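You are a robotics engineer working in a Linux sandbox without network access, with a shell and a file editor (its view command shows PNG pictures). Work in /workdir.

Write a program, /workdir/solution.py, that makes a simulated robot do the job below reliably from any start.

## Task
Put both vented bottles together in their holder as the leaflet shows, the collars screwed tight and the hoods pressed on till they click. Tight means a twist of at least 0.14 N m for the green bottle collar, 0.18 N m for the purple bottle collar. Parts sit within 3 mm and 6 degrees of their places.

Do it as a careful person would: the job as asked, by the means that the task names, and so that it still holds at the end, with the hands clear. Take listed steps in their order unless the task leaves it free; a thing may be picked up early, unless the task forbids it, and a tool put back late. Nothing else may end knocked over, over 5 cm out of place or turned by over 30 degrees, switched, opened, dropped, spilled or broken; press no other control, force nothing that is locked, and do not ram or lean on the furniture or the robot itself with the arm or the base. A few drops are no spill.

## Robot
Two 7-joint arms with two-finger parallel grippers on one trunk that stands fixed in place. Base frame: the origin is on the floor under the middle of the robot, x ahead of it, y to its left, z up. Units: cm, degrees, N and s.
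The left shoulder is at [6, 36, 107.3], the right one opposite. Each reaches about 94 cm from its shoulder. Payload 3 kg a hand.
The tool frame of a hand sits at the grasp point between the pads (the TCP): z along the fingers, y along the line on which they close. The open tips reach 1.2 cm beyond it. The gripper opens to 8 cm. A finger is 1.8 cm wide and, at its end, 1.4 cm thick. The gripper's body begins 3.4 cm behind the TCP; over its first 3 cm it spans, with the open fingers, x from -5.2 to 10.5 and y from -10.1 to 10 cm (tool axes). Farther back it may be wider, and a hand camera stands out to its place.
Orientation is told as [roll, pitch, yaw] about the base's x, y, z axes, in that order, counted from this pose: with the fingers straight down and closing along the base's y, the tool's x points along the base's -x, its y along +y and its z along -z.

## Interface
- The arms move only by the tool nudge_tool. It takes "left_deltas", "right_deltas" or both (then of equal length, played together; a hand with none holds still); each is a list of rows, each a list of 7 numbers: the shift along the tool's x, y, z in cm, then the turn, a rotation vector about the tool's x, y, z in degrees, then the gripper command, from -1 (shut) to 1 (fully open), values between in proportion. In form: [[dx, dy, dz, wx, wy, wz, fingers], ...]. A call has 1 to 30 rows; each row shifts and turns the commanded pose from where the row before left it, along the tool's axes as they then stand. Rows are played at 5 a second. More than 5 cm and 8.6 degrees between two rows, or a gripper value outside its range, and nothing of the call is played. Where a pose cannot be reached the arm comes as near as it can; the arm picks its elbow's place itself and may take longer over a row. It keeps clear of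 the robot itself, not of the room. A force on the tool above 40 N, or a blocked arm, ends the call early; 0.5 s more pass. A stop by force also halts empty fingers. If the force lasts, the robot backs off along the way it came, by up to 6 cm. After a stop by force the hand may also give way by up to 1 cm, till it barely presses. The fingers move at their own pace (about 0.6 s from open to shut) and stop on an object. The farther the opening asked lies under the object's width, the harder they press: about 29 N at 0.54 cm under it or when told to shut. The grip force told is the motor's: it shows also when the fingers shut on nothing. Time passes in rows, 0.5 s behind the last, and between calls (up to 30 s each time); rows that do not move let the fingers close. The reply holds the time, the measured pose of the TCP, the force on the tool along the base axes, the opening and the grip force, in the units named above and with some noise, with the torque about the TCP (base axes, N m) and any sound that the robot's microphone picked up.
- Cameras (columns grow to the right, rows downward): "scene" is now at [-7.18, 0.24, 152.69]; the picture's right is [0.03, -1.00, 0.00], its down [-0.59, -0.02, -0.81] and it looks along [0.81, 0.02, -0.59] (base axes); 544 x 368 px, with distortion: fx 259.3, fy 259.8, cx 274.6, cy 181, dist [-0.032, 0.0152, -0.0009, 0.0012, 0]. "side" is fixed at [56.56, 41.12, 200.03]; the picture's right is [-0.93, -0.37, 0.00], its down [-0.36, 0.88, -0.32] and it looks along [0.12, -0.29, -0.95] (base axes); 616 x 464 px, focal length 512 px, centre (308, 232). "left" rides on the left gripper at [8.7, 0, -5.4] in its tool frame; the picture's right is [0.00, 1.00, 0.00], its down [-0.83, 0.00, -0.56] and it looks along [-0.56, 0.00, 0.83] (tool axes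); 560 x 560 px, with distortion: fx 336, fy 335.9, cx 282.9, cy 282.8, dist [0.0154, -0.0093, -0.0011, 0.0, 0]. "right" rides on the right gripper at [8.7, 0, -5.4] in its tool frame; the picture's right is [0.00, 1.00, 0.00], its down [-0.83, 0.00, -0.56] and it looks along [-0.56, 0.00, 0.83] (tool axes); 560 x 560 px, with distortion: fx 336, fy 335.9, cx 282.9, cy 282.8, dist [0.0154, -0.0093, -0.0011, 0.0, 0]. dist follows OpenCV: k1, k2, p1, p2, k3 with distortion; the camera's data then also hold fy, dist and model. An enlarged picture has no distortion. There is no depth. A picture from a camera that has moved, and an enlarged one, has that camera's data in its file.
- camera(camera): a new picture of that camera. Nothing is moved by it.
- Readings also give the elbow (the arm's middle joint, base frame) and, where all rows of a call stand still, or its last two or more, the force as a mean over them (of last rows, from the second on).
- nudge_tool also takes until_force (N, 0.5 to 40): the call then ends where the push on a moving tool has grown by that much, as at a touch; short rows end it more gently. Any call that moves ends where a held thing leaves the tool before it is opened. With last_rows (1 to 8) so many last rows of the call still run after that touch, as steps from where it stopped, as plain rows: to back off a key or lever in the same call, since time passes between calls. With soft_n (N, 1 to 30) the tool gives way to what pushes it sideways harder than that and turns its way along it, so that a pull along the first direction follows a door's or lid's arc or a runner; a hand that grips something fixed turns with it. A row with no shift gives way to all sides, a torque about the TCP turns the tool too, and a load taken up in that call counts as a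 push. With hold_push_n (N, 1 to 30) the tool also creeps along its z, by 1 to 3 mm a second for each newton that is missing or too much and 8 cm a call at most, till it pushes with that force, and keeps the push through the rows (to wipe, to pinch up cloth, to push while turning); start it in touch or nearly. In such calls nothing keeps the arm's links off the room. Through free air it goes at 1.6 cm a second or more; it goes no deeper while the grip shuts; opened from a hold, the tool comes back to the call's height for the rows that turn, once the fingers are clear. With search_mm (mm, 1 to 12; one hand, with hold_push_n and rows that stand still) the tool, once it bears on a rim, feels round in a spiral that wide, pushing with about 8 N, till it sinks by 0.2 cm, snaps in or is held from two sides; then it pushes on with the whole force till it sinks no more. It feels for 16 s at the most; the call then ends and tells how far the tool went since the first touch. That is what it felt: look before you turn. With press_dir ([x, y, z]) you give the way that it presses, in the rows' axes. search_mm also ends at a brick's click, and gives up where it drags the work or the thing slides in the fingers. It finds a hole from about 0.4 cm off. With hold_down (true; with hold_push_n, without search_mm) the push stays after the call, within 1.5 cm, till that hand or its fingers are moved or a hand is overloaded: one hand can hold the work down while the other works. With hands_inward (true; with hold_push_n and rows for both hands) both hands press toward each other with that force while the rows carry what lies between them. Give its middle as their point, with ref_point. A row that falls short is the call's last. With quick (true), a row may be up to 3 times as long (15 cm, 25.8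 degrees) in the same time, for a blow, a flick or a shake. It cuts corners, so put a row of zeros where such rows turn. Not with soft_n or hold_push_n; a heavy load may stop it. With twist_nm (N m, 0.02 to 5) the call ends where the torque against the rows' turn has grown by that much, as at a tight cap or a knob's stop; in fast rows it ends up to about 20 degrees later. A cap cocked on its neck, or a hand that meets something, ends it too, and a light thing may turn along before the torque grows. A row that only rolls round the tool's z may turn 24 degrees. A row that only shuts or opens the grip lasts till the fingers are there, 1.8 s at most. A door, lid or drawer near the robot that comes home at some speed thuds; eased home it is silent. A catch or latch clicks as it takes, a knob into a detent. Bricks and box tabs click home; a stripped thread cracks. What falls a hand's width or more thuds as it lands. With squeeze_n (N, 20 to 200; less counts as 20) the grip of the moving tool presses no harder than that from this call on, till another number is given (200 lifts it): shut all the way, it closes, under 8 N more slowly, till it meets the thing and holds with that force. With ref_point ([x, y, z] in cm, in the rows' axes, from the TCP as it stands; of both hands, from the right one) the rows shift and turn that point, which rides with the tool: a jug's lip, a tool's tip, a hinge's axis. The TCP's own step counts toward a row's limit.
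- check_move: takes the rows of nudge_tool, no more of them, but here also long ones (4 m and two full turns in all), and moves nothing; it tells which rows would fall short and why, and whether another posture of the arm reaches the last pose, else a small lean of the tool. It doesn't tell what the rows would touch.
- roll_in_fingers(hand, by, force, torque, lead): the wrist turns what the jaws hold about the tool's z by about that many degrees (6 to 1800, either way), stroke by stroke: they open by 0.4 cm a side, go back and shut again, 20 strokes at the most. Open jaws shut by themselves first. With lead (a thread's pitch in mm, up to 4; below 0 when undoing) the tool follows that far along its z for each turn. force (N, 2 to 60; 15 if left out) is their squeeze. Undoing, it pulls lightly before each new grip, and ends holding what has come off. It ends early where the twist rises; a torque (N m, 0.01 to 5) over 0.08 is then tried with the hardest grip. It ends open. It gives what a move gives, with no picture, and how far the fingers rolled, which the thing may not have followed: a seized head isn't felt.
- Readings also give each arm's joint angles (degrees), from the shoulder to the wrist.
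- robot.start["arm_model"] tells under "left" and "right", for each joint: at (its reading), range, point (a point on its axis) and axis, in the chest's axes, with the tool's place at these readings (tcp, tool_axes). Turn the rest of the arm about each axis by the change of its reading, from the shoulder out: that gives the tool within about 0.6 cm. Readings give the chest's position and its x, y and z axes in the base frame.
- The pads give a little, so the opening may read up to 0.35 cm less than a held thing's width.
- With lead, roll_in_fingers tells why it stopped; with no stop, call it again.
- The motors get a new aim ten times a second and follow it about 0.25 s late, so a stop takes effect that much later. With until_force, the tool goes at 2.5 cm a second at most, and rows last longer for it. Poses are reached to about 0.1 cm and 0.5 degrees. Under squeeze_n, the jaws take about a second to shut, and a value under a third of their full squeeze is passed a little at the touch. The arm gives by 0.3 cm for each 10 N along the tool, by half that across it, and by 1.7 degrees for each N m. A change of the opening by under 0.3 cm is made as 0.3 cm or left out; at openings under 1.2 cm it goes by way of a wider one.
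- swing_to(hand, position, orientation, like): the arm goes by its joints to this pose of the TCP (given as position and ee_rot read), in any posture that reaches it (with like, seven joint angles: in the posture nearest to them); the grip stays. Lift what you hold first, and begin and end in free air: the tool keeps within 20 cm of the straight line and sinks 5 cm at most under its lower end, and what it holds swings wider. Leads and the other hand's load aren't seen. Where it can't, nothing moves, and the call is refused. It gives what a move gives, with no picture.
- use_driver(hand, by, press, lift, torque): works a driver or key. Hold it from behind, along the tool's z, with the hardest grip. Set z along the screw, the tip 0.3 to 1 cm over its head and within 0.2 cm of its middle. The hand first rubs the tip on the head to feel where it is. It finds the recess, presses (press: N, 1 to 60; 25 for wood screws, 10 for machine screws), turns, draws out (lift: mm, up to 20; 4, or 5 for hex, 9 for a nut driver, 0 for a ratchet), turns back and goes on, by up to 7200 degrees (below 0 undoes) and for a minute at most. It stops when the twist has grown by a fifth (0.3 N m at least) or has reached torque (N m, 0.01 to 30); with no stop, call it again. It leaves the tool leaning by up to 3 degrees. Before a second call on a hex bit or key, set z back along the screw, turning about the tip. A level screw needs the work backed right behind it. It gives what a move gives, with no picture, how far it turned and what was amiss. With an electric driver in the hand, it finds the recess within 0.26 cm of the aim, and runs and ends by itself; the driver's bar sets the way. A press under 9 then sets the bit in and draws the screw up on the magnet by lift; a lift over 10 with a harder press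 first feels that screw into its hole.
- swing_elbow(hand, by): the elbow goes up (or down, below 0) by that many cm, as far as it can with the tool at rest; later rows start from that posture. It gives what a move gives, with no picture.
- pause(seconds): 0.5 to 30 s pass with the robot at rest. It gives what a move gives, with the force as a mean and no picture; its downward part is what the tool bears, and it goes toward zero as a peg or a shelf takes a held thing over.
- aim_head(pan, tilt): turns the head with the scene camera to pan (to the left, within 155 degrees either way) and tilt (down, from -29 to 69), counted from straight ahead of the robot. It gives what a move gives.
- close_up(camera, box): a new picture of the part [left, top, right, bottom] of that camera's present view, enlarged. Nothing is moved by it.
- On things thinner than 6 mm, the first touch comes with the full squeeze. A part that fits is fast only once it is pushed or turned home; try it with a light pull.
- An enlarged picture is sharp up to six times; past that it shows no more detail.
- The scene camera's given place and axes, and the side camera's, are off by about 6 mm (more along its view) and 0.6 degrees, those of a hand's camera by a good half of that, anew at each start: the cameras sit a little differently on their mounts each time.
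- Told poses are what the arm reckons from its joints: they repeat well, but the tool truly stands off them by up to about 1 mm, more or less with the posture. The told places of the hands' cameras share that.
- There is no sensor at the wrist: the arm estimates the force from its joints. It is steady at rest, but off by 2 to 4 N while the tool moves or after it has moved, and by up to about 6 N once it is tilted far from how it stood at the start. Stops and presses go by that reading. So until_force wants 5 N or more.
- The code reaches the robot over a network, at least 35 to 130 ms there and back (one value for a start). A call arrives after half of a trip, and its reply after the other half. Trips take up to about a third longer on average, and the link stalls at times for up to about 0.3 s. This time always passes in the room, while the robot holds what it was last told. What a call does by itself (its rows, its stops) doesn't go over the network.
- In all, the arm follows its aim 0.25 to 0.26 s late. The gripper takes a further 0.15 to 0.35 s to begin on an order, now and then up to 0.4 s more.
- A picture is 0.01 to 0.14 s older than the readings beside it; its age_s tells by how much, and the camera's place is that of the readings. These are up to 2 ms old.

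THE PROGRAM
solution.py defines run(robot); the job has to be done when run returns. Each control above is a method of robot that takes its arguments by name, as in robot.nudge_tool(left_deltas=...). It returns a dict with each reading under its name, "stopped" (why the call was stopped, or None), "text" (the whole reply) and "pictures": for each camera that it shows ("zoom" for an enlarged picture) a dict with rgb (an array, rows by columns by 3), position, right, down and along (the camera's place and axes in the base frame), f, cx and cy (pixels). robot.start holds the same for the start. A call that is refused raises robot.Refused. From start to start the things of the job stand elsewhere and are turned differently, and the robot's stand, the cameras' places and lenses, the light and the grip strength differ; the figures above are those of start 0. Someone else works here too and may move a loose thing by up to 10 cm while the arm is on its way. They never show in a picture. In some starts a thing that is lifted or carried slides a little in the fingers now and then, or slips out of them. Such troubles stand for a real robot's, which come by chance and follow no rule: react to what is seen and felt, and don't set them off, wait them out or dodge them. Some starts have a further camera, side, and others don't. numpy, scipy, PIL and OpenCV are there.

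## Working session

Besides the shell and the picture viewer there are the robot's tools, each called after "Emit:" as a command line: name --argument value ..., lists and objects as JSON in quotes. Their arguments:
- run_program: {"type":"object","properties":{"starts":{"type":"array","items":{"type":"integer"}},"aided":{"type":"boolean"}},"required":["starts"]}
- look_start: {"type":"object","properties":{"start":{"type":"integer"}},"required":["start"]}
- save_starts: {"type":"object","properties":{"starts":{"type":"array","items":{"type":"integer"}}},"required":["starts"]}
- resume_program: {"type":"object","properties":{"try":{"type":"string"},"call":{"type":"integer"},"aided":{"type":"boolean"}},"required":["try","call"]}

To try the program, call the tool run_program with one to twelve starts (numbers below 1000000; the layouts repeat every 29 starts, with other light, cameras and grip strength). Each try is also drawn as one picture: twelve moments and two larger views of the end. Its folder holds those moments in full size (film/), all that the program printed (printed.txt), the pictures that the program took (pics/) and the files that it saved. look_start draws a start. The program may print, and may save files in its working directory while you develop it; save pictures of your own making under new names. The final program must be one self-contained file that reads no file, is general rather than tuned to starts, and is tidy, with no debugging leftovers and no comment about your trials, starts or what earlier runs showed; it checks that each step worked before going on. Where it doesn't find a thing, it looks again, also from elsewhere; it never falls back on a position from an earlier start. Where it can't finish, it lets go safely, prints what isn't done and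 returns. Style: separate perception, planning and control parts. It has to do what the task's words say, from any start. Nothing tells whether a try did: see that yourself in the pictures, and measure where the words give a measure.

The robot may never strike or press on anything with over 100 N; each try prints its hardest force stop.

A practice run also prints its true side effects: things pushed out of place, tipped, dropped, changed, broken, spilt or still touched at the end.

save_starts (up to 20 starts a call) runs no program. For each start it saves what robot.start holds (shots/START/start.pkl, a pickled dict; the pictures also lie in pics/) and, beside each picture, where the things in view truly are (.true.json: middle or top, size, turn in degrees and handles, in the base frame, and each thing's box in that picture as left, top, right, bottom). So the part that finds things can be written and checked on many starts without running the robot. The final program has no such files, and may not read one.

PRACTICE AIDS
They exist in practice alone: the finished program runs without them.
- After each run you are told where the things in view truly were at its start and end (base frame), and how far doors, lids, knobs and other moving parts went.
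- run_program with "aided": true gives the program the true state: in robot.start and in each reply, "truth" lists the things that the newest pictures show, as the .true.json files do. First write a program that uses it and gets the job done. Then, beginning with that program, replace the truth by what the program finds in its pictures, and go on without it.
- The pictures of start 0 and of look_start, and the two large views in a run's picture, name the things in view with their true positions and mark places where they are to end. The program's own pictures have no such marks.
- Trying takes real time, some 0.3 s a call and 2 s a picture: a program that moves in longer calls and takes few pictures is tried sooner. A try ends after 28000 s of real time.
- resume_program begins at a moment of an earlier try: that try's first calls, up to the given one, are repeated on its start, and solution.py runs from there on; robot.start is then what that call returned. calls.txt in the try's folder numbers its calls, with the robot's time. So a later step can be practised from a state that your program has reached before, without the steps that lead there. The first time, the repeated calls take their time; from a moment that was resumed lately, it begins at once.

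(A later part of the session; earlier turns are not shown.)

```bash
cd /workdir; cat src/c_see.py | head -330
```

```text
# ----------------------------------------------------------------------------
# Perception
# ----------------------------------------------------------------------------

PIXEL_ORIGIN = 0.5
WORK_AREA = ((52.0, 90.0), (-58.0, 58.0))

# How far a camera's mount, a single view (cm, radians) and the counter's height may be off.
MOUNT_SLACK = (0.4, 0.4, 0.4, 0.008, 0.008, 0.008)
VIEW_SLACK = (0.04, 0.04, 0.04, 0.001, 0.001, 0.001)
COUNTER_SLACK = 0.1

# How far a body in each situation is expected to shift (cm) and turn (degrees) in a fit.
STANDING = (1.0, 1.0, 0.02, 0.01, 0.01, 0.01)
FLAT = (1.0, 1.0, 0.02, 0.01, 0.01, 8.0)
RESTING = (1.0, 1.0, 0.2, 1.0, 1.0, 0.01)
TUMBLED = (1.0, 1.0, 0.2, 3.0, 3.0, 8.0)
IN_CUP = (1.0, 1.0, 0.15, 0.7, 0.7, 0.01)
IN_HAND = (0.05, 0.1, 0.6, 1.0, 3.0, 0.01)
SET_ON = (0.3, 0.3, 0.5, 3.0, 3.0, 0.01)

# Qualities of a fit.
SURE, GOOD, FAINT = 0.6, 0.4, 0.3


class Mount:
    """What is known of one camera: how it truly sits (shift and turn in its own axes) and its white."""

    def __init__(self, picture):
        self.offset = np.zeros(6)
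        tones = np.asarray(picture["rgb"], float)[::4, ::4].reshape(-1, 3)
        level = tones.mean(1)
        tones = tones[(level > np.percentile(level, 55)) & (tones.max(1) < 253)]
        tints = tones / tones.mean(1, keepdims=True)
        self.white = np.median(tints, 0)
        for width in (0.08, 0.04, 0.03):
            weights = np.exp(-0.5 * np.sum((tints - self.white) ** 2, 1) / width ** 2) + 1e-9
            self.white = weights @ tints / weights.sum()


class View:
    """One picture and the place of its camera."""

    def __init__(self, picture, mount, hand=None):
        self.rgb = np.asarray(picture["rgb"])
        self.mount = mount
        self.wobble = np.zeros(6)
        self.told_place = np.array(picture["position"], float)
        axes = np.array([picture[k] for k in ("right", "down", "along")], float).T
        self.told_axes = Rotation.from_matrix(axes).as_matrix()
        self.focal = np.array([picture["f"], picture.get("fy", picture["f"])], float)
        self.centre = np.array([picture["cx"], picture["cy"]], float) - PIXEL_ORIGIN
        self.dist = np.array(picture.get("dist", np.zeros(5)), float)
        self.size = np.array(self.rgb.shape[1::-1])
        self.hand = hand
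        self.tone = cv2.GaussianBlur(self.rgb.astype(np.float32), (0, 0), 0.7)
        self.paints = {}
        self.update()
        self.blind = self._finger_mask()

    def update(self):
        offset = self.mount.offset + self.wobble
        self.place = self.told_place + self.told_axes @ offset[:3]
        self.axes = self.told_axes @ turned(offset[3:])

    def project(self, points):
        local = (points - self.place) @ self.axes
        xy = np.clip(local[..., :2] / np.maximum(local[..., 2:], 0.5), -1.4, 1.4)
        x, y = xy[..., 0], xy[..., 1]
        k1, k2, p1, p2, k3 = self.dist
        rr = x * x + y * y
        gain = 1 + rr * (k1 + rr * (k2 + rr * k3))
        bent = np.stack([x * gain + 2 * p1 * x * y + p2 * (rr + 2 * x * x),
                         y * gain + p1 * (rr + 2 * y * y) + 2 * p2 * x * y], -1)
        return bent * self.focal + self.centre

    def scale(self, point):
        """Pixels per cm at this point."""
        return self.focal[0] / max((point - self.place) @ self.axes[:, 2], 2.0)

    def shows(self, pixels, margin=3):
        """Which pixels lie in the picture and beside the fingers."""
        inside = np.all((pixels > margin) & (pixels < self.size - 1 - margin), -1)
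        at = np.clip(pixels, 0, self.size - 1).astype(int)
        return inside & (self.blind[at[..., 1], at[..., 0]] == 0)

    def _finger_mask(self):
        mask = np.zeros(self.rgb.shape[:2], np.uint8)
        if self.hand is not None:
            pose, opening = self.hand
            for side in (1, -1):
                for block in FINGER_BLOCKS:
                    corners = (block + [0, opening / 2, 0]) * [1, side, 1]
                    pixels = self.project(pose.world(corners))
                    cv2.fillConvexPoly(mask, cv2.convexHull(pixels.astype(np.int32)), 1)
        return mask


def sample(image, pixels):
    """Bilinear values of an image at an array of pixels."""
    flat = pixels.reshape(-1, 2).astype(np.float32)
    count = len(flat)
    flat = np.vstack([flat, np.zeros((1024 - count % 1024, 2), np.float32)]).reshape(-1, 1024, 2)
    values = cv2.remap(image, flat, None, cv2.INTER_LINEAR, borderMode=cv2.BORDER_REPLICATE)
    return values.reshape(-1, *image.shape[2:])[:count].reshape(pixels.shape[:-1] + image.shape[2:])


def ramp(value, zero, one):
    return np.clip((value - zero) / (one - zero), 0, 1)


def paint_map(view, paint):
    """How much each pixel looks like this paint, from 0 to 1."""
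    if not view.paints:
        view.paints["hsv"] = cv2.split(cv2.cvtColor(view.tone / view.mount.white.astype(np.float32), cv2.COLOR_RGB2HSV))
    if paint not in view.paints:
        hue, saturation, value = view.paints["hsv"]
        middle, width, (a, b, c, d) = PAINTS[paint]
        likeness = ramp(np.abs(hue - middle), 2 * width, width) * ramp(saturation, a, b) * ramp(saturation, d, c)
        view.paints[paint] = (likeness * ramp(value, 12, 25)).astype(np.float32)
    return view.paints[paint]


class Outline:
    """The edges of a body that a view should show.

    points are in the body's axes and normals in the picture's. Where border is
    set, the body's paint ends at the edge and the normal points away from it.
    """

    def __init__(self, body, view, others=(), spacing=5.0):
        self.body, self.view = body, view
        shape, eye = body.shape, body.local(view.place)
        self.scale = scale = view.scale(body.middle)
        self.blur = max(1.0, scale / 25)
        columns = zip(*(piece.edges(eye, min(spacing / scale, 0.45)) for piece in shape.pieces))
        points, along, rank, index = (np.concatenate(column) for column in columns)
        world = body.world(points)
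        pixels = view.project(world)
        seen = view.shows(pixels)
        seen[seen] = ~body.hides(world[seen], view.place)
        self.share_in_view = view.shows(pixels).mean()
        own = max(seen.sum(), 1)
        for other in others:
            seen[seen] = ~other.hides(world[seen], view.place)
        self.share_in_view *= seen.sum() / own
        points, along, rank, index, world, pixels = (v[seen] for v in (points, along, rank, index, world, pixels))
        tangents = unit(view.project(world + 0.02 * along @ body.axes.T) - pixels)
        normals = tangents[:, ::-1] * [1, -1]
        outward = np.zeros(len(points))
        if len(points):
            cover = self._silhouette()
            outward = sample(cover, pixels - 1.5 * normals) - sample(cover, pixels + 1.5 * normals)
        border = np.abs(outward) > 0.6
        keep = border | (rank > 0)
        trust = np.ones(len(points))
        if shape.band:
            low, high = shape.band
            facing = np.sum((eye - points)[:, :2] * points[:, :2], -1) > 0
            rising = np.sign(np.sum((view.project(world + 0.1 * body.axis) - pixels) * normals, -1))
            ends = (index > low) & (index < high)
            outward = np.where(ends, outward, facing * rising * ((index == high) * 1.0 - (index == low)))
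            border = outward != 0
            keep |= border
            trust = np.where(border, 1 + 2 * ends, np.where(index % 1 == 0, 0.15, 0.04))
        apart = pixels[:, None] - pixels
        across, lengthwise = (np.abs(np.sum(apart * v[:, None], -1)) for v in (normals, tangents))
        crowded = (across < 3 * self.blur) & (lengthwise < 0.6 * spacing) & (np.abs(index[:, None] - index) >= 1)
        keep &= border | ~(crowded & keep & (rank + border >= rank[:, None])).any(1)
        normals *= np.where(outward < 0, -1, 1)[:, None]
        self.points, self.normals, self.border, self.trust = points[keep], normals[keep], border[keep], trust[keep]
        self.found = np.zeros((len(self.points), 2))
        self.weights = np.zeros(len(self.points))

    def _silhouette(self):
        cover = np.zeros(self.view.rgb.shape[:2], np.uint8)
        for piece in self.body.shape.pieces:
            for pixels in np.round(self.view.project(self.body.world(piece.hulls())) * 16).astype(np.int32):
                cv2.fillConvexPoly(cover, cv2.convexHull(pixels), 1, shift=4)
        return cover.astype(np.float32)

    def pixels(self):
        return self.view.project(self.body.world(self.points))

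    def misses(self):
        """How far, in pixels, the edges found lie from the model's."""
        return np.sum((self.found - self.pixels()) * self.normals, -1)

    def find_edges(self, reach):
        """Looks along each normal for the best step in colour within reach (pixels)."""
        if not len(self.points):
            return
        step = 0.5
        offsets = np.arange(-np.ceil(reach) - 2, np.ceil(reach) + 2.1, step)
        pixels, normals = self.pixels(), self.normals
        rays = pixels[:, None] + offsets[:, None] * normals[:, None]
        sideways = (normals[:, ::-1] * [1, -1])[:, None]
        tone = sum(sample(self.view.tone, rays + k * sideways) for k in (-1.5, 0, 1.5)) / 3
        change = np.linalg.norm(tone[:, 3:] - tone[:, :-3], axis=-1) / (tone.mean((1, 2))[:, None] + 40)
        offsets = (offsets[3:] + offsets[:-3]) / 2
        peak = np.zeros(change.shape, bool)
        peak[:, 1:-1] = (change[:, 1:-1] >= change[:, :-2]) & (change[:, 1:-1] > change[:, 2:])
        merit = peak * np.sqrt(change) * np.exp(-0.5 * (offsets / reach) ** 2) * (np.abs(offsets) <= reach + 0.5)
        if self.border.any() and reach > 2:
            paint = sample(paint_map(self.view, self.body.shape.paint), rays)
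            inner, outer = (ndimage.shift(paint, (0, k), order=0, mode="nearest")[:, 1:-2] for k in (3, -3))
            merit *= np.where(self.border[:, None], 0.3 + np.maximum(inner - outer, 0), 1)
        best = np.clip(merit.argmax(1), 1, len(offsets) - 2)
        rows = np.arange(len(best))
        a, b, c = (change[rows, best + k] for k in (-1, 0, 1))
        shift = np.clip(0.5 * (a - c) / np.minimum(a - 2 * b + c, -1e-6), -1, 1)
        self.found = pixels + (offsets[best] + step * shift)[:, None] * normals
        self.weights = (merit.max(1) > 0) * np.clip((b - 0.02) / 0.1, 0, 1)

    def across(self, image, chosen, shifts):
        """For each shift of the body, the image just inside and just outside a sample of the chosen edges."""
        chosen = np.flatnonzero(chosen)
        chosen = chosen[::1 + len(chosen) // 70]
        pixels = self.view.project(self.body.world(self.points[chosen]) + shifts[:, None])
        aside = self.normals[chosen] * max(1.5, 0.13 * self.scale)
        return sample(image, pixels - aside), sample(image, pixels + aside), self.view.shows(pixels)

    def contrast(self, shifts):
        """For each shift of the body, the paint inside less the paint outside its border."""
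        inner, outer, shown = self.across(paint_map(self.view, self.body.shape.paint), self.border, shifts)
        return np.mean((inner - outer) * shown, 1)

    def sharpness(self, shifts):
        """For each shift of the body, the share of its edges that lie on a step in colour."""
        inner, outer, shown = self.across(self.view.tone, self.trust > 0.1, shifts)
        steps = np.linalg.norm(inner - outer, axis=-1) / ((inner + outer).mean(-1) / 2 + 40)
        return np.mean(np.minimum(steps / 0.3, 1) * shown, 1)

    def rates(self, pivot):
        """Change of each miss with a shift and a turn of the body, and of the camera in its own axes."""
        world = self.body.world(self.points)
        pixels = self.view.project(world)
        pull = np.stack([np.sum((self.view.project(world + 1e-3 * e) - pixels) * self.normals, -1)
                         for e in np.eye(3)], -1) * 1e3
        of_body = np.hstack([pull, np.cross(world - pivot, pull)])
        of_camera = -np.hstack([pull @ self.view.axes, np.cross(world - self.view.place, pull) @ self.view.axes])
        return of_body, of_camera


class Fit:
    """Moves bodies till their edges lie on those in the views.

    A slack tells how far a body is expected to shift (cm) and turn (degrees) along the
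    base's axes and about its middle or, if it is held, along and about those of the pose grip.
    With calibrate, the camera's mount and a common height are fitted too.
    """

    def __init__(self, bodies, views, slacks, others=(), grip=None, calibrate=False):
        self.bodies, self.views, self.others, self.grip, self.calibrate = bodies, views, others, grip, calibrate
        self.frame = np.eye(3) if grip is None else grip.axes
        spread = [np.concatenate([slack[:3], np.radians(slack[3:])]) for slack in slacks]
        if calibrate:
            spread += [VIEW_SLACK] * len(views) + [MOUNT_SLACK, [COUNTER_SLACK]]
        self.stiffness = 1 / np.concatenate(spread) ** 2
        self.moved = np.zeros(len(self.stiffness))
        self.outlines = []
        if calibrate:
            self.moved[-7:-1] = views[0].mount.offset

    def run(self, reaches=(4, 2.5, 1.5, 1.5)):
        for reach in reaches:
            outlines = [Outline(body, view, [b for b in (*self.bodies, *self.others) if b is not body])
                        for body in self.bodies for view in self.views]
            self.outlines = [outline for outline in outlines if len(outline.points) >= 6]
            for _ in range(2):
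                for outline in self.outlines:
                    outline.find_edges(reach * outline.blur)
                self.step(0.35 * reach)
                self.step(0.35 * reach)
        return self

    def pivot(self, body):
        return body.middle if self.grip is None else self.grip.place

    def step(self, tolerance):
        """One Gauss-Newton step; edges that miss by much more than tolerance (pixels) count little."""
        normal, side = np.diag(self.stiffness), -self.stiffness * self.moved
        for outline in self.outlines:
            misses = outline.misses()
            weights = outline.weights / (1 + (misses / outline.blur / tolerance) ** 2) ** 2
            weights *= outline.trust * min(1, 60 / outline.trust.sum()) / (0.4 * outline.blur) ** 2
            of_body, of_camera = outline.rates(self.pivot(outline.body))
            rates = np.zeros((len(misses), len(self.moved)))
            first = 6 * self.bodies.index(outline.body)
            rates[:, first:first + 6] = np.hstack([of_body[:, :3] @ self.frame, of_body[:, 3:] @ self.frame])
            if self.calibrate:
                first = 6 * (len(self.bodies) + self.views.index(outline.view))
                rates[:, first:first + 6] = rates[:, -7:-1] = of_camera
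                rates[:, -1] = of_body[:, 2]
            normal += rates.T @ (rates * weights[:, None])
            side += rates.T @ (weights * misses)
        change = np.linalg.solve(normal, side)
        self.moved += change
        for body, own in zip(self.bodies, change[:6 * len(self.bodies)].reshape(-1, 6)):
            swung = body.swung(turned(self.frame @ own[3:]), self.pivot(body))
            body.place, body.axes = swung.place + self.frame @ own[:3] + self.calibrate * change[-1] * UP, swung.axes
        if self.calibrate:
            self.views[0].mount.offset = self.moved[-7:-1].copy()
            for view, wobble in zip(self.views, self.moved[6 * len(self.bodies):-7].reshape(-1, 6)):
                view.wobble = wobble.copy()
                view.update()

    def quality(self, body):
        """From 0 to 1: how well edges and paint bear the body out, in the views that show it."""
        marks, weights = [], []
        for outline in self.outlines:
            if outline.body is body and outline.border.sum() >= 8:
                near = np.exp(-0.5 * (outline.misses() / outline.blur / 0.8) ** 2) * np.sqrt(outline.weights)
                paint = outline.contrast(np.zeros((1, 3)))[0]
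                support = (np.average(near, weights=np.sqrt(outline.trust)) + near[outline.border].mean()) / 2
                marks.append(support * np.sqrt(max(paint, 0)))
                weights.append(outline.share_in_view)
        return float(np.dot(marks, weights) / max(sum(weights), 0.4))


def grid(*ranges, step):
    """All shifts within these half widths along x, y and z."""
    axes = [np.arange(-round(r / step), round(r / step) + 1) * step for r in ranges]
    return np.stack(np.meshgrid(*axes, indexing="ij"), -1).reshape(-1, 3)


def tipped(tilt, step):
    """Axes that are tilted so far, toward directions this many degrees apart."""
    return [yawed(yaw) @ turned([0, np.radians(tilt), 0]) for yaw in range(0, 360, step)]
```

```bash
cd /workdir; cat src/c_see.py | tail -n +331
```

```text
def best_shift(body, views, shifts, others=()):
    """The body moved by that one of the shifts at which its paint and edges stand out most, and by how much."""
    outlines = [outline for outline in (Outline(body, view, others) for view in views) if outline.border.sum() >= 6]
    if not outlines:
        return body, 0.0
    shares = np.array([outline.share_in_view for outline in outlines])
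    shares /= max(shares.sum(), 0.5)
    paint = shares @ [outline.contrast(shifts) for outline in outlines]
    chosen = np.argsort(-paint)[:150]
    shifts, paint = shifts[chosen], np.maximum(paint[chosen], 0)
    score = np.sqrt(paint) * (shares @ [outline.sharpness(shifts) for outline in outlines])
    best = np.argmax(score - 0.015 * np.linalg.norm(shifts, axis=1))
    return shifted(body, shifts[best]), score[best]


def paint_spots(paint, views, height, radius, count=4):
    """Places at this height where a patch of about this radius and paint shows, the clearest first."""
    cell = 0.4
    x, y = np.meshgrid(np.arange(*WORK_AREA[0], cell), np.arange(*WORK_AREA[1], cell), indexing="ij")
    points = np.stack([x, y, np.full_like(x, height)], -1)
    total, seen = np.zeros(x.shape), np.zeros(x.shape)
    for view in views:
        pixels = view.project(points)
        shown = view.shows(pixels)
        total, seen = total + sample(paint_map(view, paint), pixels) * shown, seen + shown
    mean = total / np.maximum(seen, 1)
    patch = ndimage.gaussian_filter(mean, 0.6 * radius / cell) - ndimage.gaussian_filter(mean, 1.5 * radius / cell)
    peaks = (patch == ndimage.maximum_filter(patch, int(2 * radius / cell))) & (patch > 0.02)
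    return points[peaks][np.argsort(-patch[peaks])[:count]]


def fitted(guess, views, slack, others=(), grip=None):
    """A copy of a guess fitted by its edges, and its quality."""
    body = copy.copy(guess)
    return body, Fit([body], views, [slack], others, grip).run().quality(body)


def best_fit(guesses, views, shifts, slack, others=(), grip=None, keep=2):
    """Slides each guess to its paint, fits the best few by their edges; returns the winner and its quality."""
    slid = sorted((best_shift(guess, views, shifts, others) for guess in guesses), key=itemgetter(1), reverse=True)
    fits = [fitted(body, views, slack, others, grip) for body, score in slid[:keep] if score > 0.12]
    return max(fits, key=itemgetter(1), default=(None, 0.0))


def refit(body, view, shifts, slack, others=(), grip=None, rivals=()):
    """Fits a body where it is expected and, unless that is sure, among the shifts and rivals too."""
    best = fitted(body, [view], slack, others, grip)
    if best[1] < SURE:
        found = best_fit([body, *rivals], [view], shifts, slack, others, grip, keep=4)
        if found[1] > best[1] + 0.02:
            return found
    return best


def calibrate(bodies, views, others=()):
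    """Fits the views' camera mount and the bodies together; returns how far they rose in common."""
    fit = Fit(bodies, views, [FLAT if body.shape is HOLDER else STANDING for body in bodies], others, calibrate=True)
    for body in bodies:
        around = [b for b in (*bodies, *others) if b is not body]
        for view in views:
            alone, quality = best_fit([body], [view], grid(2.4, 2.4, 0, step=0.2), STANDING, around)
            if quality > GOOD:
                outline = Outline(alone, view, around)
                outline.find_edges(1.5)
                outline.body = body
                fit.outlines.append(outline)
    for tolerance in (30, 10, 4, 2):
        fit.step(tolerance)
    return fit.run((2.5, 1.5, 1.5))


class World:
    """Where everything was last seen, and the ways to see it again."""

    def __init__(self):
        self.counter = COUNTER
        self.kits = make_kits()
        self.parts = [part for kit in self.kits for part in kit.parts]
        self.holder = None

    @property
    def racks(self):
        return [kit.rack for kit in self.kits if kit.rack is not None]

    def bodies(self, *left_out):
        known = [self.holder, *self.racks, *(part.body for part in self.parts)]
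        return [body for body in known if body is not None and body not in left_out]

    def next_part(self):
        """The first part in the leaflet's order that is not done."""
        return next((part for step in zip(*(kit.parts for kit in self.kits)) for part in step if not part.done), None)

    def stack(self, kit):
        """The bodies that have been put together in a kit's cup."""
        return [part.body for part in kit.parts if part.placed]

    def top(self, *left_out):
        """The height of the tallest thing."""
        return max([self.counter + 14] + [body.at(body.shape.height)[2] for body in self.bodies(*left_out)])

    def floor(self, place):
        """The height of the surface under a place."""
        return self.counter + RACK_FLOOR * any(rack.beyond(place) < 0 for rack in self.racks)

    def seat(self, part):
        """The part's body as it should stand when set in its place."""
        if part.kind == "bottle":
            return Body(part.shape, self.holder.world(part.kit.cup))
        bottle = part.kit.bottle.body
        return Body(part.shape, bottle.at(part.seat - SCREWED_DOWN * min(part.turned / THREAD, 1)), bottle.axes)

    def find_standing(self, part, views):
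        """Looks for a loose upright part everywhere in the views."""
        best = (None, 0.0)
        rise = VENT_ON_POST if part.kind == "vent" else RACK_FLOOR
        shape, others = part.shape, self.bodies(part.body)
        for spot in paint_spots(shape.paint, views, self.counter + rise + shape.mark[0], shape.mark[1]):
            on_rack = part.kind == "vent" or part.kit.rack is None
            guess = Body(shape, [*spot[:2], self.counter + rise if on_rack else self.floor(spot)])
            body, quality = best_fit([guess], views, grid(3.5, 3.5, 0, step=0.25), STANDING, others)
            if quality > best[1] and body.place[0] < WORK_AREA[0][1]:
                best = (body, quality)
        return best

    def rested(self, body):
        """The body raised or lowered till it just touches the surface under it."""
        return shifted(body, (self.floor(body.middle) - body.hull()[:, 2].min()) * UP)

    def landings(self, part, views):
        """Sets of guesses at how a dropped part has come to rest, each with the shifts to try."""
        shape, seat = part.held_shape, self.seat(part)
        spots = paint_spots(shape.paint, views, self.counter + shape.radius, shape.mark[1])
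        for spot in (spot for spot in spots if any(body.beyond(spot) < 10 for body in (self.holder, *self.racks))):
            for tilt in FALLEN[part.kind]:
                guesses = [Body(shape, spot - shape.mark[0] * axes[:, 2], axes) for axes in tipped(tilt, 8)]
                yield [self.rested(guess) for guess in guesses], grid(2.0, 2.0, 0, step=0.25)
        askew = [seat.swung(axes, seat.middle) for tilt in (20, 45) for axes in tipped(tilt, 45)]
        yield [seat, *askew], grid(1.5, 1.5, 1.5, step=0.25) + 1.25 * UP

    def find_fallen(self, part, views):
        """Looks for a part that has been dropped, and notes it if that fits clearly better than what was found."""
        others = self.bodies(part.body)
        least = GOOD if part.body is None else part.sureness + 0.1
        for guesses, shifts in self.landings(part, views):
            body, quality = best_fit(guesses, views, shifts, TUMBLED, others, keep=4)
            if quality > least:
                quality *= min(sum(Outline(body, view, others).share_in_view for view in views) / 1.4, 1)
            if quality > least:
                part.body, part.sureness, least = body, quality, quality

    def find_loose(self, views):
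        """Notes the loose parts that the views show well; returns them."""
        found = []
        for part in sorted(self.parts, key=lambda part: part.kind in ("bottle", "vent")):
            body, quality = (None, 0.0) if part.placed else self.find_standing(part, views)
            if quality > (GOOD if part.body is None else min(part.sureness, SURE)):
                part.body, part.sureness = body, quality
                found.append(part)
        return found

    def find_holder(self, views):
        """Looks for the holder everywhere in the views; what stands in it moves along."""
        stacks = [body for kit in self.kits for body in self.stack(kit)]
        others = self.bodies(self.holder, *stacks)
        best = (None, 0.0)
        for spot in paint_spots(HOLDER.paint, views, self.counter + HOLDER.mark[0], HOLDER.mark[1], count=2):
            around = spot + grid(8, 8, 0, step=4)
            clearest = sorted(views, key=lambda view: -view.shows(view.project(around)).mean())[:2]
            guesses = [Body(HOLDER, [*spot[:2], self.counter], yawed(a)) for a in range(0, 180, 10)]
            body, _ = best_fit(guesses, clearest, grid(4, 4, 0, step=0.4), FLAT, others, keep=1)
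            for end in (0, 180) if body else ():
                guesses = [Body(HOLDER, body.place, yawed(end + a) @ body.axes) for a in range(-8, 9, 2)]
                found = best_fit(guesses, clearest, grid(1.0, 1.0, 0, step=0.2), FLAT, others)
                best = max(best, found, key=itemgetter(1))
        if best[1] > FAINT:
            self.move_holder(best[0])
        return best[1] > FAINT

    def move_holder(self, holder):
        for part in self.parts:
            if part.placed:
                part.body = part.body.carried(self.holder, holder)
        self.holder = holder

    def find_rack(self, kit, views):
        """Finds a kit's rack near where it was or, at first, by turning it about the post that holds the vent."""
        others = self.bodies(kit.rack)
        if kit.rack is not None:
            guesses = [kit.rack.swung(yawed(a), kit.rack.place) for a in range(-20, 21, 5)]
            rack, quality = best_fit(guesses, views[:3], grid(10, 10, 0, step=0.5), FLAT, others)
        elif kit.vent.body is not None:
            post, at = np.array([*kit.vent.body.place[:2], self.counter]), kit.rack_shape.pieces[1].at
            guesses = [Body(kit.rack_shape, post - yawed(a) @ at, yawed(a)) for a in range(0, 360, 5)]
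            rack, quality = best_fit(guesses, views[:3], grid(0.8, 0.8, 0, step=0.4), FLAT, others)
        else:
            return
        if quality > (FAINT if kit.rack is None else GOOD):
            kit.rack = rack

    def see_again(self, part, view):
        """Refits a resting part near where it was; tells whether it is there."""
        slack, least = (RESTING, GOOD) if part.body.tilt < 8 else (TUMBLED, FAINT)
        body, quality = refit(part.body, view, grid(1.5, 1.5, 0, step=0.15), slack, self.bodies(part.body))
        if quality > least:
            part.body = body
        return quality > least

    def see_held(self, part, view):
        """Refits a part in the fingers, where it may have slid or swung; tells whether it is there."""
        tool, opening = view.hand
        across, axis = tool.axes[:, 1], part.body.axis
        grip = Body(None, tool.world(PAD), np.column_stack([unit(np.cross(across, axis)), across, axis]))
        expected = part.body.reshaped(part.held_shape, across, SQUASH.get(part.kind, opening / part.width))
        rivals = [expected.swung(turned(np.radians(a) * across), grip.place) for a in range(-32, 33, 8) if a]
        shifts = grid(0.3, 0.3, 2.0, step=0.1) @ grip.axes.T
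        body, quality = refit(expected, view, shifts, IN_HAND, grip=grip, rivals=rivals)
        if quality > GOOD:
            part.body = body.reshaped(part.held_shape)
        return quality > GOOD

    def see_holder(self, view, least=FAINT):
        """Refits the holder near where it was; tells whether it is there."""
        rivals = [self.holder.swung(yawed(a), self.holder.place) for a in (-6, -4, -2, 2, 4, 6)]
        others = self.bodies(self.holder)
        holder, quality = refit(self.holder, view, grid(1.2, 1.2, 0, step=0.2), FLAT, others, rivals=rivals)
        if quality > least:
            self.move_holder(holder)
        return quality > least

    def see_stack(self, kit, view):
        """Refits a bottle in its cup together with the parts on it; tells whether it is there."""
        old = kit.bottle.body
        bottle, quality = refit(old, view, grid(1.2, 1.2, 0, step=0.15), IN_CUP, self.bodies(old))
        if quality <= FAINT:
            return False
        for part in kit.parts:
            if part.placed:
                part.body = part.body.carried(old, bottle)
        return True

    def see_collar(self, collar, view):
        """Refits a collar on its bottle and moves the whole stack sideways with it; tells whether it is there."""
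        body, quality = refit(collar.body, view, grid(0.8, 0.8, 0.4, step=0.1), SET_ON, self.bodies(collar.body))
        if quality > FAINT:
            shift = (body.middle - collar.body.middle) * [1, 1, 0]
            for part in collar.kit.parts:
                if part.placed:
                    part.body = shifted(part.body, shift)
        return quality > FAINT

    def see_seat(self, part, view):
        """Refits what a part is set on; tells whether that is there."""
        return self.see_holder(view) if part.kind == "bottle" else self.see_stack(part.kit, view)

    def see_seated(self, part, view, least=FAINT):
        """Tells whether a part is on its stack, and notes whether it sits there as it should."""
        self.see_seat(part, view)
        seat, others = self.seat(part), self.bodies(part.body)
        rivals = [part.body.reshaped(part.shape)] if self.is_near_seat(part) else []
        body, quality = refit(seat, view, grid(0.3, 0.3, 1.0, step=0.1), SET_ON, others, rivals=rivals)
        if quality <= least:
            return False
        part.body = body
        part.placed = self.sits(part)
        return True

    def sits(self, part):
        """Whether a part was last seen in its place; one that has sat there is given twice the benefit of doubt."""
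        seat = self.seat(part)
        off = (part.body.middle - seat.middle) @ seat.axes
        misses = np.array([np.hypot(*off[:2]), max(off[2], -off[2] / 2), angle_between(part.body.axis, seat.axis)])
        return bool(np.all(misses < np.multiply(SEATED[part.kind], 1 + part.placed)))

    def square_up(self, kit):
        """Takes a stack to stand true in its cup."""
        for part in kit.parts:
            if part.placed:
                part.body = self.seat(part)

    def is_near_seat(self, part):
        return part.body is not None and np.linalg.norm(part.body.place - self.seat(part).place) < 3
```

```bash
cd /workdir; cat src/d_plan.py
```

```text
# ----------------------------------------------------------------------------
# Planning
# ----------------------------------------------------------------------------

# The hand: its rest attitude, its camera, and the boxes that hold a finger (y from its pad) and its body.
FINGERS_DOWN = np.diag([-1.0, 1.0, -1.0])
CAMERA = np.array([8.7, 0.0, -5.4])
CAMERA_SIGHT = np.array([-0.56, 0.0, 0.83])
FINGERTIP = np.array([0.7, 0.0, 1.2])
FINGER_BOXES = [((-0.9, 0.9), (0, 1.4), (-0.8, 1.2)), ((-1.1, 1.1), (0.5, 2.8), (-3.4, -1.8))]
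HAND_BOXES = [((-1.9, 1.9), (-10.1, 10.1), (-4.4, -3.4)), ((-3.2, 3.2), (-10.2, 10.2), (-9.0, -5.5)),
              ((-5.2, -3.0), (-1.5, 1.5), (-8.2, -4.6)), ((3.0, 9.6), (-1.4, 1.4), (-7.5, -4.8)),
              ((9.6, 10.7), (-1.4, 1.4), (-7.5, -6.6)), ((-4.5, 4.5), (-3.0, 3.0), (-17.0, -10.0))]

# The attitudes tried for taking, for low grips and for turning, and the wrist's range.
YAWS = np.arange(-85, 101, 5)
LEANS = (5, 10, 15, 20, 25, 30, 35)
LOW_LEANS = np.arange(-50, 36, 5)
TURNING_LEANS = (0, 3, 5, 7, 9, 10, 12, 15, 20)
WRIST_ROLLS = (-200, 112)

# How much wider than a part the fingers open, and how far the tool stays above a surface.
ROOM = 1.1
LOWEST_GRIP = 1.62

# What makes room for two hands at a bottle: raising it in its cup, and drawing and turning the holder.
LIFTS = (0.0, 2.2, 3.8)
DRAWS = (0.0, 1.0, 2.0, 3.0, 4.0)
HANDY_YAW = 103
MOST_TURN = 22

Screwing = namedtuple("Screwing", "steady held turner axes angle lift")


def attitude(yaw, lean):
    """Tool axes with the fingers leaning outward by lean, in the direction yaw."""
    return Rotation.from_euler("yz", [-lean, yaw], degrees=True).as_matrix() @ FINGERS_DOWN


def tool_at(pad, axes):
    """The tool's pose with the middle of its pads at a point."""
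    return Body(None, pad - axes @ PAD, axes)


def apart(first, last):
    """How much two poses differ: by their distance or by the arc that the hand's ends swing through."""
    askew = Rotation.from_matrix(first.axes.T @ last.axes).magnitude()
    return max(np.linalg.norm(first.place - last.place), 8 * askew)


def heading(pose):
    """The level direction in which a leaning hand points."""
    return unit(np.cross(pose.axes[:, 1], UP))


def slant(pose, body):
    """The lean that a hand at this pose would have if the body that it holds stood upright."""
    x, _, z = body.axis @ pose.axes
    return float(np.degrees(np.arctan2(-x, -z)))


def goes_straight_in(pose, body):
    """Whether a body held at this pose can be set in its place without a new grip."""
    return 0 < slant(pose, body) < LEANS[-1] + 3


def handiness(pose, body):
    """A merit for how nearly a hand that holds a body at this pose can stand it up."""
    least_tilt = np.abs(slant(pose, body) - LOW_LEANS).min()
    return np.interp(least_tilt, (0, 30, 36, 95, 125), (7, 4, 0, 0, -6)) + 4 * goes_straight_in(pose, body)


def wrist_roll(arm, pose):
    """How far the hand is turned outward from the arm's own direction, counted between the wrist's stops."""
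    return (arm.sign * (bearing(heading(pose)) - bearing(pose.place - arm.shoulder)) + 225) % 360 - 225


def unwound(arm, first, last):
    """The way between two poses on which the wrist keeps off its stops."""
    rolls = [wrist_roll(arm, pose) for pose in (first, last)]
    place = (first.place + last.place) / 2
    halfway = Body(None, place, attitude(bearing(place - arm.shoulder) + arm.sign * np.mean(rolls), 0))
    return [first, halfway, last] if np.ptp(rolls) > 150 else [first, last]


def backed(pose, distance):
    return shifted(pose, -distance * heading(pose))


def beside(bottle, height, axes):
    """The pose at which the fingertips just reach round a bottle at this height."""
    return backed(Body(None, [*bottle.at(height - bottle.place[2])[:2], height], axes), 0.8)


def stepped(poses, step):
    """The straight ways between poses, cut into steps of at most this length and 8 degrees."""
    way = [poses[0]]
    for first, last in pairwise(poses):
        shift, turn = last.place - first.place, Rotation.from_matrix(first.axes.T @ last.axes).as_rotvec()
        count = int(max(np.linalg.norm(shift) / step, np.degrees(np.linalg.norm(turn)) / 8)) + 1
        way += [Body(None, first.place + share * shift, first.axes @ turned(share * turn))
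                for share in np.arange(1, count + 1) / count]
    return way


def rows_along(poses):
    """The shifts and turns, in the tool's axes, that lead from each pose to the next."""
    return [[*first.local(last.place), *Rotation.from_matrix(first.axes.T @ last.axes).as_rotvec(degrees=True)]
            for first, last in pairwise(poses)]


def way_back(way, pose, goal):
    """The way back out from a pose on a way in to a goal."""
    gone = np.linalg.norm(pose.place - goal.place)
    return [passed for passed in way[:0:-1] if np.linalg.norm(passed.place - goal.place) > gone] + [way[0]]


def raised_to(pose, height):
    return shifted(pose, max(height - pose.place[2], 0) * UP)


def box_points(x, y, z, step=1.2):
    """Points over a box."""
    axes = [np.linspace(low, high, 2 + int((high - low) / step)) for low, high in (x, y, z)]
    points = np.stack(np.meshgrid(*axes), -1).reshape(-1, 3)
    return points[np.any((points == points.min(0)) | (points == points.max(0)), 1)]


def hand_boxes(opening):
    """The boxes that hold the fingers and the rest of the hand, as ranges along the tool's axes."""
    fingers = [(x, tuple(sorted(side * (opening / 2 + edge) for edge in y)), z)
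               for x, y, z in FINGER_BOXES for side in (1, -1)]
    return fingers + HAND_BOXES


def hand_points(opening):
    """Points over the hand, in tool axes."""
    return np.vstack([box_points(*box, step=1.8 if box[2][0] < -4 else 0.8) for box in hand_boxes(opening)])


def hand_distances(points, pose, opening):
    """How far points lie from a hand at this pose."""
    local = pose.local(points)
    ranges = np.array(hand_boxes(opening))
    return np.min([np.linalg.norm(local - np.clip(local, *box.T), axis=-1) for box in ranges], 0)


def outside(sideways, above):
    """Distance from a solid, given the distances beyond its side and above its top."""
    return np.hypot(np.maximum(sideways, 0), np.maximum(above, 0)) + np.minimum(np.maximum(sideways, above), 0)


def distances(points, body):
    """How far points lie from a body."""
    local = body.local(points)
    found = []
    for piece in body.shape.pieces:
        if isinstance(piece, Plate):
            beyond = piece.beyond(local)
            found += [outside(np.abs(beyond + 0.25) - 0.3, local[..., 2] - piece.height + 0.1),
                      outside(beyond, local[..., 2] - RACK_FLOOR)]
        else:
            q = local - piece.at
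            found.append(outside(np.hypot(q[..., 0], q[..., 1]) - np.interp(q[..., 2], piece.levels, piece.girths),
                                 np.maximum(q[..., 2] - piece.height, -q[..., 2])))
    return np.min(found, 0)


def spare_reach(shoulder, pose):
    """How much farther the arm could stretch at this pose of the tool."""
    way = pose.place - 20.7 * pose.axis - shoulder
    along = way @ pose.axis
    return 71.9 - np.hypot(along, np.linalg.norm(way - along * pose.axis) - 8.8)


def in_reach(shoulder, pose):
    """The pose, with the fingers leaning away from the shoulder as far as the reach asks."""
    pivot = unit(np.cross(pose.place - shoulder, UP))
    for lean in range(0, 31, 2):
        leaning = pose.swung(turned(np.radians(lean) * pivot), pose.place)
        if spare_reach(shoulder, leaning) > 0.7:
            break
    return leaning


class Planner:
    """Chooses attitudes of the hand that are in reach and clear of the things in the world."""

    def __init__(self, world):
        self.world = world

    def resting_pose(self, arm):
        return Body(None, [48, 38 * arm.sign, self.world.counter + 27], attitude(0, 15))

    def room(self, points, obstacles):
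        """For each set of points, how far it keeps from the counter and the obstacles."""
        return np.min([points[..., 2] - self.world.counter] + [distances(points, body) for body in obstacles], (0, 2))

    def trespass(self, points):
        """For each set of points, how far it reaches in among the leaflet and the other things behind the work."""
        rears = [points[..., 0] - WORK_AREA[0][1] + 3]
        for rack in self.world.racks:
            local = rack.local(points)
            rears.append(np.where(np.abs(local[..., 0]) < 20, local[..., 1] - rack.shape.radius, 0))
        return np.maximum(np.max(rears - (points[..., 2] - self.world.counter) / 2.5, (0, 2)), 0)

    def merits(self, arm, poses, opening, obstacles, rise=0.0):
        """How good each pose is, if the hand has to rise this far from it; it can't be used where this is below 0."""
        points = np.array([pose.world(hand_points(opening)) for pose in poses])
        room, trespass = self.room(points, obstacles), self.trespass(points)
        reach = np.array([spare_reach(arm.shoulder, shifted(pose, rise * UP)) for pose in poses])
        roll = np.array([wrist_roll(arm, pose) for pose in poses])
        comfort = np.minimum(room, 0.5) * 4 + np.minimum(room, 2.0) + np.minimum(reach, 3.0) / 2 - np.abs(roll) / 100
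        usable = (room > 0.1) & (trespass < 2.0) & (reach > 0.7) & (roll > WRIST_ROLLS[0]) & (roll < WRIST_ROLLS[1])
        return np.where(usable, np.maximum(comfort + 3 - trespass, 0.01), -1.0)

    def grips(self, arm, part, body, lean, touched):
        """For every yaw, the pose that holds a part standing as body does, and its merit."""
        tip = swing(UP, body.axis)
        poses = [tool_at(body.at(part.hold), tip @ attitude(yaw, lean)) for yaw in YAWS]
        return poses, self.merits(arm, poses, part.width + ROOM, self.world.bodies(*touched), part.clear + 1.0)

    def drawback(self, part, pose):
        """What speaks against taking a part at a pose: a camera near the counter, and like grips that failed."""
        too_low = max(self.world.counter + 3.5 - pose.world(CAMERA)[2], 0)
        return too_low + 2.0 * sum(apart(pose, old) < 2.0 for old in part.tried)

    def pick(self, arms, part):
        """The arm and the pose, if there are any, with which to take a standing part and set it in its place."""
        world, options = self.world, []
        under = world.stack(part.kit) if world.is_near_seat(part) else []
        for arm, lean in product(arms, LEANS):
            poses, at_pick = self.grips(arm, part, part.body, lean, [part.body, *under])
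            _, at_seat = self.grips(arm, part, world.seat(part), lean, [part.body, *world.stack(part.kit)])
            own_side = arm.shoulder[1] * (part.body.place[1] - world.holder.place[1]) > 0
            shared = at_seat.max() - abs(lean - 20) / 25 + 3 * own_side
            options += [(shared + merit - self.drawback(part, pose), arm, pose)
                        for pose, merit in zip(poses, at_pick) if min(merit, at_seat.max()) > 0]
        return max(options, key=itemgetter(0), default=(0.0, None, None))[1:]

    def put(self, arm, part, goal, touched):
        """The pose that brings a held part to stand as goal does."""
        upright = swing(part.body.axis, goal.axis) @ arm.pose.axes
        turns = np.radians(YAWS - bearing(-upright[:, 0]))
        poses = [self.bring(arm.pose, part, goal, turned(turn * goal.axis) @ upright) for turn in turns]
        merits = self.merits(arm, poses, part.width + ROOM, self.world.bodies(part.body, *touched), part.clear)
        if merits.max() < 0:
            raise Trouble(f"the {part.name} can't be set down as it is held")
        return poses[merits.argmax()]

    @staticmethod
    def bring(tool, part, goal, axes):
        """The pose near these axes that brings a held part to stand as goal does."""
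        turn = axes @ tool.axes.T
        turn = swing(turn @ part.body.axis, goal.axis) @ turn
        return Body(None, goal.place + turn @ (tool.place - part.body.place), turn @ tool.axes)

    def low_grip(self, point, axes):
        """The pose with these axes that grips at a point, or as near as keeps the fingertips off the surface."""
        return raised_to(tool_at(point, axes), self.world.floor(point) + LOWEST_GRIP)

    def odd_grips(self, arms, part):
        """The ways, with their merits, to take a fallen or hemmed-in part; the more nearly from its top the better."""
        body, hull = part.body, part.body.hull()
        across = [turned(np.radians(roll) * body.axis) @ attitude(bearing(body.axis) + flip, lean)
                  for roll in range(0, 360, 15) for flip in (0, 180) for lean in LOW_LEANS]
        from_above = [axes for axes in across if axes[2, 2] < -0.5 and abs(axes[2, 1]) < 0.3]
        for arm, (hold, width) in product(arms, part.grips):
            poses = [self.low_grip(body.at(hold), axes) for axes in from_above]
            for pose, merit in zip(poses, self.merits(arm, poses, width + ROOM, self.world.bodies(body), 3.0)):
                if merit > 0 and hand_distances(hull, pose, width + 0.3).min() > 0:
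                    yield merit + (hold == part.grips[0][0]) * handiness(pose, body), arm, pose, (hold, width)

    def rack_poses(self, arm, part, lean):
        """The poses with this lean at which a held part rests on a free place of the arm's rack, and its body."""
        world = self.world
        racks = [rack for rack in world.racks if rack.place[1] * arm.sign > 0]
        for spot in (spot for rack in racks for spot in rack.world(grid(7.5, 5, 0, step=2.5))):
            for yaw in range(0, 360, 20):
                pose = tool_at(spot, attitude(yaw, lean))
                body = part.body.carried(arm.pose, pose)
                rested = world.rested(body)
                if self.room((rested.hull() + 0.6 * UP)[None], world.bodies(part.body))[0] > 0.4:
                    yield raised_to(shifted(pose, rested.place - body.place), world.floor(spot) + LOWEST_GRIP), rested

    def lay_downs(self, arm, part):
        """The poses, with their merits, at which to let go of an oddly held part: upright, or else handier to take."""
        others, hold = self.world.bodies(part.body), part.grips[0][0]
        neighbours = np.array([other.middle for other in others if other.shape.radius < 4])
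        tilts = np.abs(slant(arm.pose, part.body) - LOW_LEANS)
        goals = (0, FALLEN[part.kind][0]) if tilts.min() < RIGHTS_ITSELF[part.kind] else FALLEN[part.kind][:1]
        for goal in goals:
            for pose, body in self.rack_poses(arm, part, LOW_LEANS[np.abs(tilts - goal).argmin()]):
                again = self.low_grip(body.at(hold), attitude(bearing(body.axis), -45) if goal else attitude(0, 20))
                now, then = self.merits(arm, [pose, again], part.width + ROOM, others, 3.0)
                apart = np.linalg.norm((neighbours - body.middle)[:, :2], axis=1).min()
                inside = -min(rack.beyond(body.middle) for rack in self.world.racks)
                if now > 0:
                    yield now + then + min(apart, 9) / 2 + min(inside, 6) - goal / 10, arm, pose

    def turning_grips(self, arm, collar, lean, lift):
        """For every yaw, the pose that holds a collar on its raised bottle, and its merit."""
        kit = collar.kit
        poses = [tool_at(kit.turning_point() + lift * UP, attitude(yaw, lean)) for yaw in YAWS]
        obstacles = self.world.bodies(*self.world.stack(kit))
        return poses, self.merits(arm, poses, collar.width + ROOM, obstacles, max(2.2 - lift, 0))

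    @staticmethod
    def best_stroke(poses, merits):
        """Of the clockwise strokes through these poses, the best one's merit, first pose and angle."""
        best = (0.0, None, 0)
        for first in np.flatnonzero(merits > 0):
            for last in range(max(first - 16, 0), first - 2):
                angle = YAWS[first] - YAWS[last]
                worst = merits[last:first + 1].min()
                if worst > 0 and worst + np.log(angle) > best[0]:
                    best = (worst + np.log(angle), poses[first], angle)
        return best

    def steadying_grips(self, arm, kit, lift):
        """The poses, with their merits, that hold a kit's raised bottle from the front."""
        bottle, stack, grips = kit.bottle.body, self.world.stack(kit), []
        obstacles = self.world.bodies(*stack) + [shifted(body, lift * UP) for body in stack]
        opening = 2 * (bottle.shape.radius + ROOM)
        height = self.world.counter + min(CUP_FLOOR + lift + bottle.shape.height - 2.9, 9.7)
        for yaw in range(-45, 66, 5):
            if arm.sign * (yaw - bearing(bottle.place - arm.shoulder)) > 57:
                continue
            for lean in (74, 69, 65):
                pose = beside(bottle, height, attitude(yaw, lean))
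                merit = self.merits(arm, [backed(pose, back) for back in (0, 3, 6, 9)], opening, obstacles).min()
                if merit > 0:
                    # With a nearly straight wrist the arm keeps little room from the turning hand.
                    grips.append((merit - 2.0 * (abs(wrist_roll(arm, pose)) < 20), pose))
                    break
        return grips

    def ways_in(self, arm, held, opening):
        """The clear ways by which a level hand comes from its resting pose to just before this one."""
        near, hand = shifted(backed(held, 9), 0.7 * UP), hand_points(opening)
        for length, aside in ((18, 40), (18, 60), (18, 20), (18, 0), (12, 60)):
            outer = shifted(near, length * yawed(-aside * arm.sign) @ [-1, 0, 0.05])
            way = [self.resting_pose(arm), outer, near]
            points = np.array([pose.world(hand) for pose in stepped(way, 2.5)])
            if self.room(points, self.world.bodies()).min() > 0.3:
                yield [*way, backed(held, 5)]

    def screwings(self, arms, collar, lift, failed=()):
        """The new ways, with their merits, in which one hand steadies a bottle while the other turns its collar."""
        kit, hand = collar.kit, hand_points(collar.width + ROOM)
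        for steady, turner in (arms, arms[::-1]):
            shunned = [heading(plan.held) for plan in failed if plan.steady is steady and plan.lift == lift]
            holds = [(merit, held) for merit, held in self.steadying_grips(steady, kit, lift)
                     if all(angle_between(heading(held), way) > 7 for way in shunned)]
            for lean in TURNING_LEANS:
                poses, merits = self.turning_grips(turner, collar, lean, lift)
                points = np.array([pose.world(hand) for pose in poses])[merits > 0]
                for held_merit, held in holds if len(points) else ():
                    room = np.zeros(len(poses))
                    room[merits > 0] = hand_distances(points, held, 2 * kit.bottle.shape.radius).min(1)
                    merit, first, angle = self.best_stroke(poses, (room > 0.5) * (merits + 3 * np.minimum(room, 1.2)))
                    if merit > 0:
                        yield merit + held_merit, Screwing(steady, held, turner, first.axes, angle, lift)

    def screwing(self, arms, collar, failed):
        """The best way to tighten a collar; its bottle is raised in the cup only if the hands need the room."""
        for lift in LIFTS:
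            if options := list(self.screwings(arms, collar, lift, failed)):
                return max(options, key=itemgetter(0))[1]
        if failed:
            return failed[0]
        raise Trouble(f"the hands have no room to tighten the {collar.name}")

    def leaves_room(self, arms, holder):
        """Whether, with the holder there or a little farther off, the short bottle could be tightened as it stands."""
        future = World()
        future.counter, future.holder = self.world.counter, shifted(holder, 0.6 * AHEAD)
        while not (part := future.next_part()).placed:
            part.body, part.placed = future.seat(part), True
        return any(Planner(future).screwings(arms, part, 0.0))

    def holder_place(self, arms):
        """Where the holder should stand: where it is, or drawn a little nearer with its narrow cup leading."""
        holder, others = self.world.holder, self.world.bodies(self.world.holder)
        yaw = bearing(holder.axes[:, 0])
        axes = yawed(np.clip(np.sign(yaw) * HANDY_YAW - yaw, -MOST_TURN, MOST_TURN)) @ holder.axes
        rim = HOLDER.pieces[0].hulls()[0]
        nearer = [Body(HOLDER, holder.place - draw * AHEAD, axes) for draw in DRAWS]
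        free = [place for place in nearer if all(distances(place.world(rim), body).min() > 0.6 for body in others)]
        places = [holder, *free]
        return next((place for place in places if self.leaves_room(arms, place)), places[-1])

    def cup_grip(self, arms, goal):
        """The arm and the pose with which to take the holder by its narrow cup and set it as goal stands."""
        holder, options = self.world.holder, []
        obstacles = self.world.bodies()
        for arm in arms:
            for lean in LEANS:
                poses = [tool_at(holder.world(CUP_HOLD), attitude(yaw, lean)) for yaw in YAWS]
                at_goal = [pose.carried(holder, goal) for pose in poses]
                merits = np.minimum(self.merits(arm, poses, CUP_WIDTH + ROOM, obstacles, 4.0),
                                    self.merits(arm, at_goal, CUP_WIDTH + ROOM, self.world.bodies(holder), 4.0))
                if merits.max() > 0:
                    options.append((merits.max() - abs(lean - 15) / 25 + arm.working, arm, poses[merits.argmax()]))
        if not options:
            raise Trouble("no hand can take the holder")
        return max(options, key=itemgetter(0))[1:]

    def pressing(self, arms, hood):
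        """The arm and the pose at which its shut fingertips touch the top of a hood."""
        top, options = hood.body.at(hood.shape.height), []
        obstacles = self.world.bodies(*self.world.stack(hood.kit))
        for arm in arms:
            for lean in LEANS:
                poses = [Body(None, top - axes @ FINGERTIP, axes) for axes in (attitude(yaw, lean) for yaw in YAWS)]
                merits = self.merits(arm, [shifted(pose, -UP) for pose in poses], 0.0, obstacles)
                if merits.max() > 0:
                    options.append((merits.max() - lean / 15 + 2 * arm.working, arm, poses[merits.argmax()]))
        if not options:
            raise Trouble(f"no hand can press the {hood.name}")
        return max(options, key=itemgetter(0))[1:]

    def viewpoint(self, arm, target, yaw, lean, distance, lowest):
        """A pose in reach, no lower than lowest, from which the hand's camera faces a point."""
        for more in range(0, 40, 5):
            axes = attitude(yaw, lean + more)
            sight = axes @ CAMERA_SIGHT
            place = target - distance * sight - axes @ CAMERA
            pose = raised_to(Body(None, place, axes), lowest)
            if spare_reach(arm.shoulder, pose) > 1.5:
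                return pose
        raise Trouble("a place to look from is out of reach")
```

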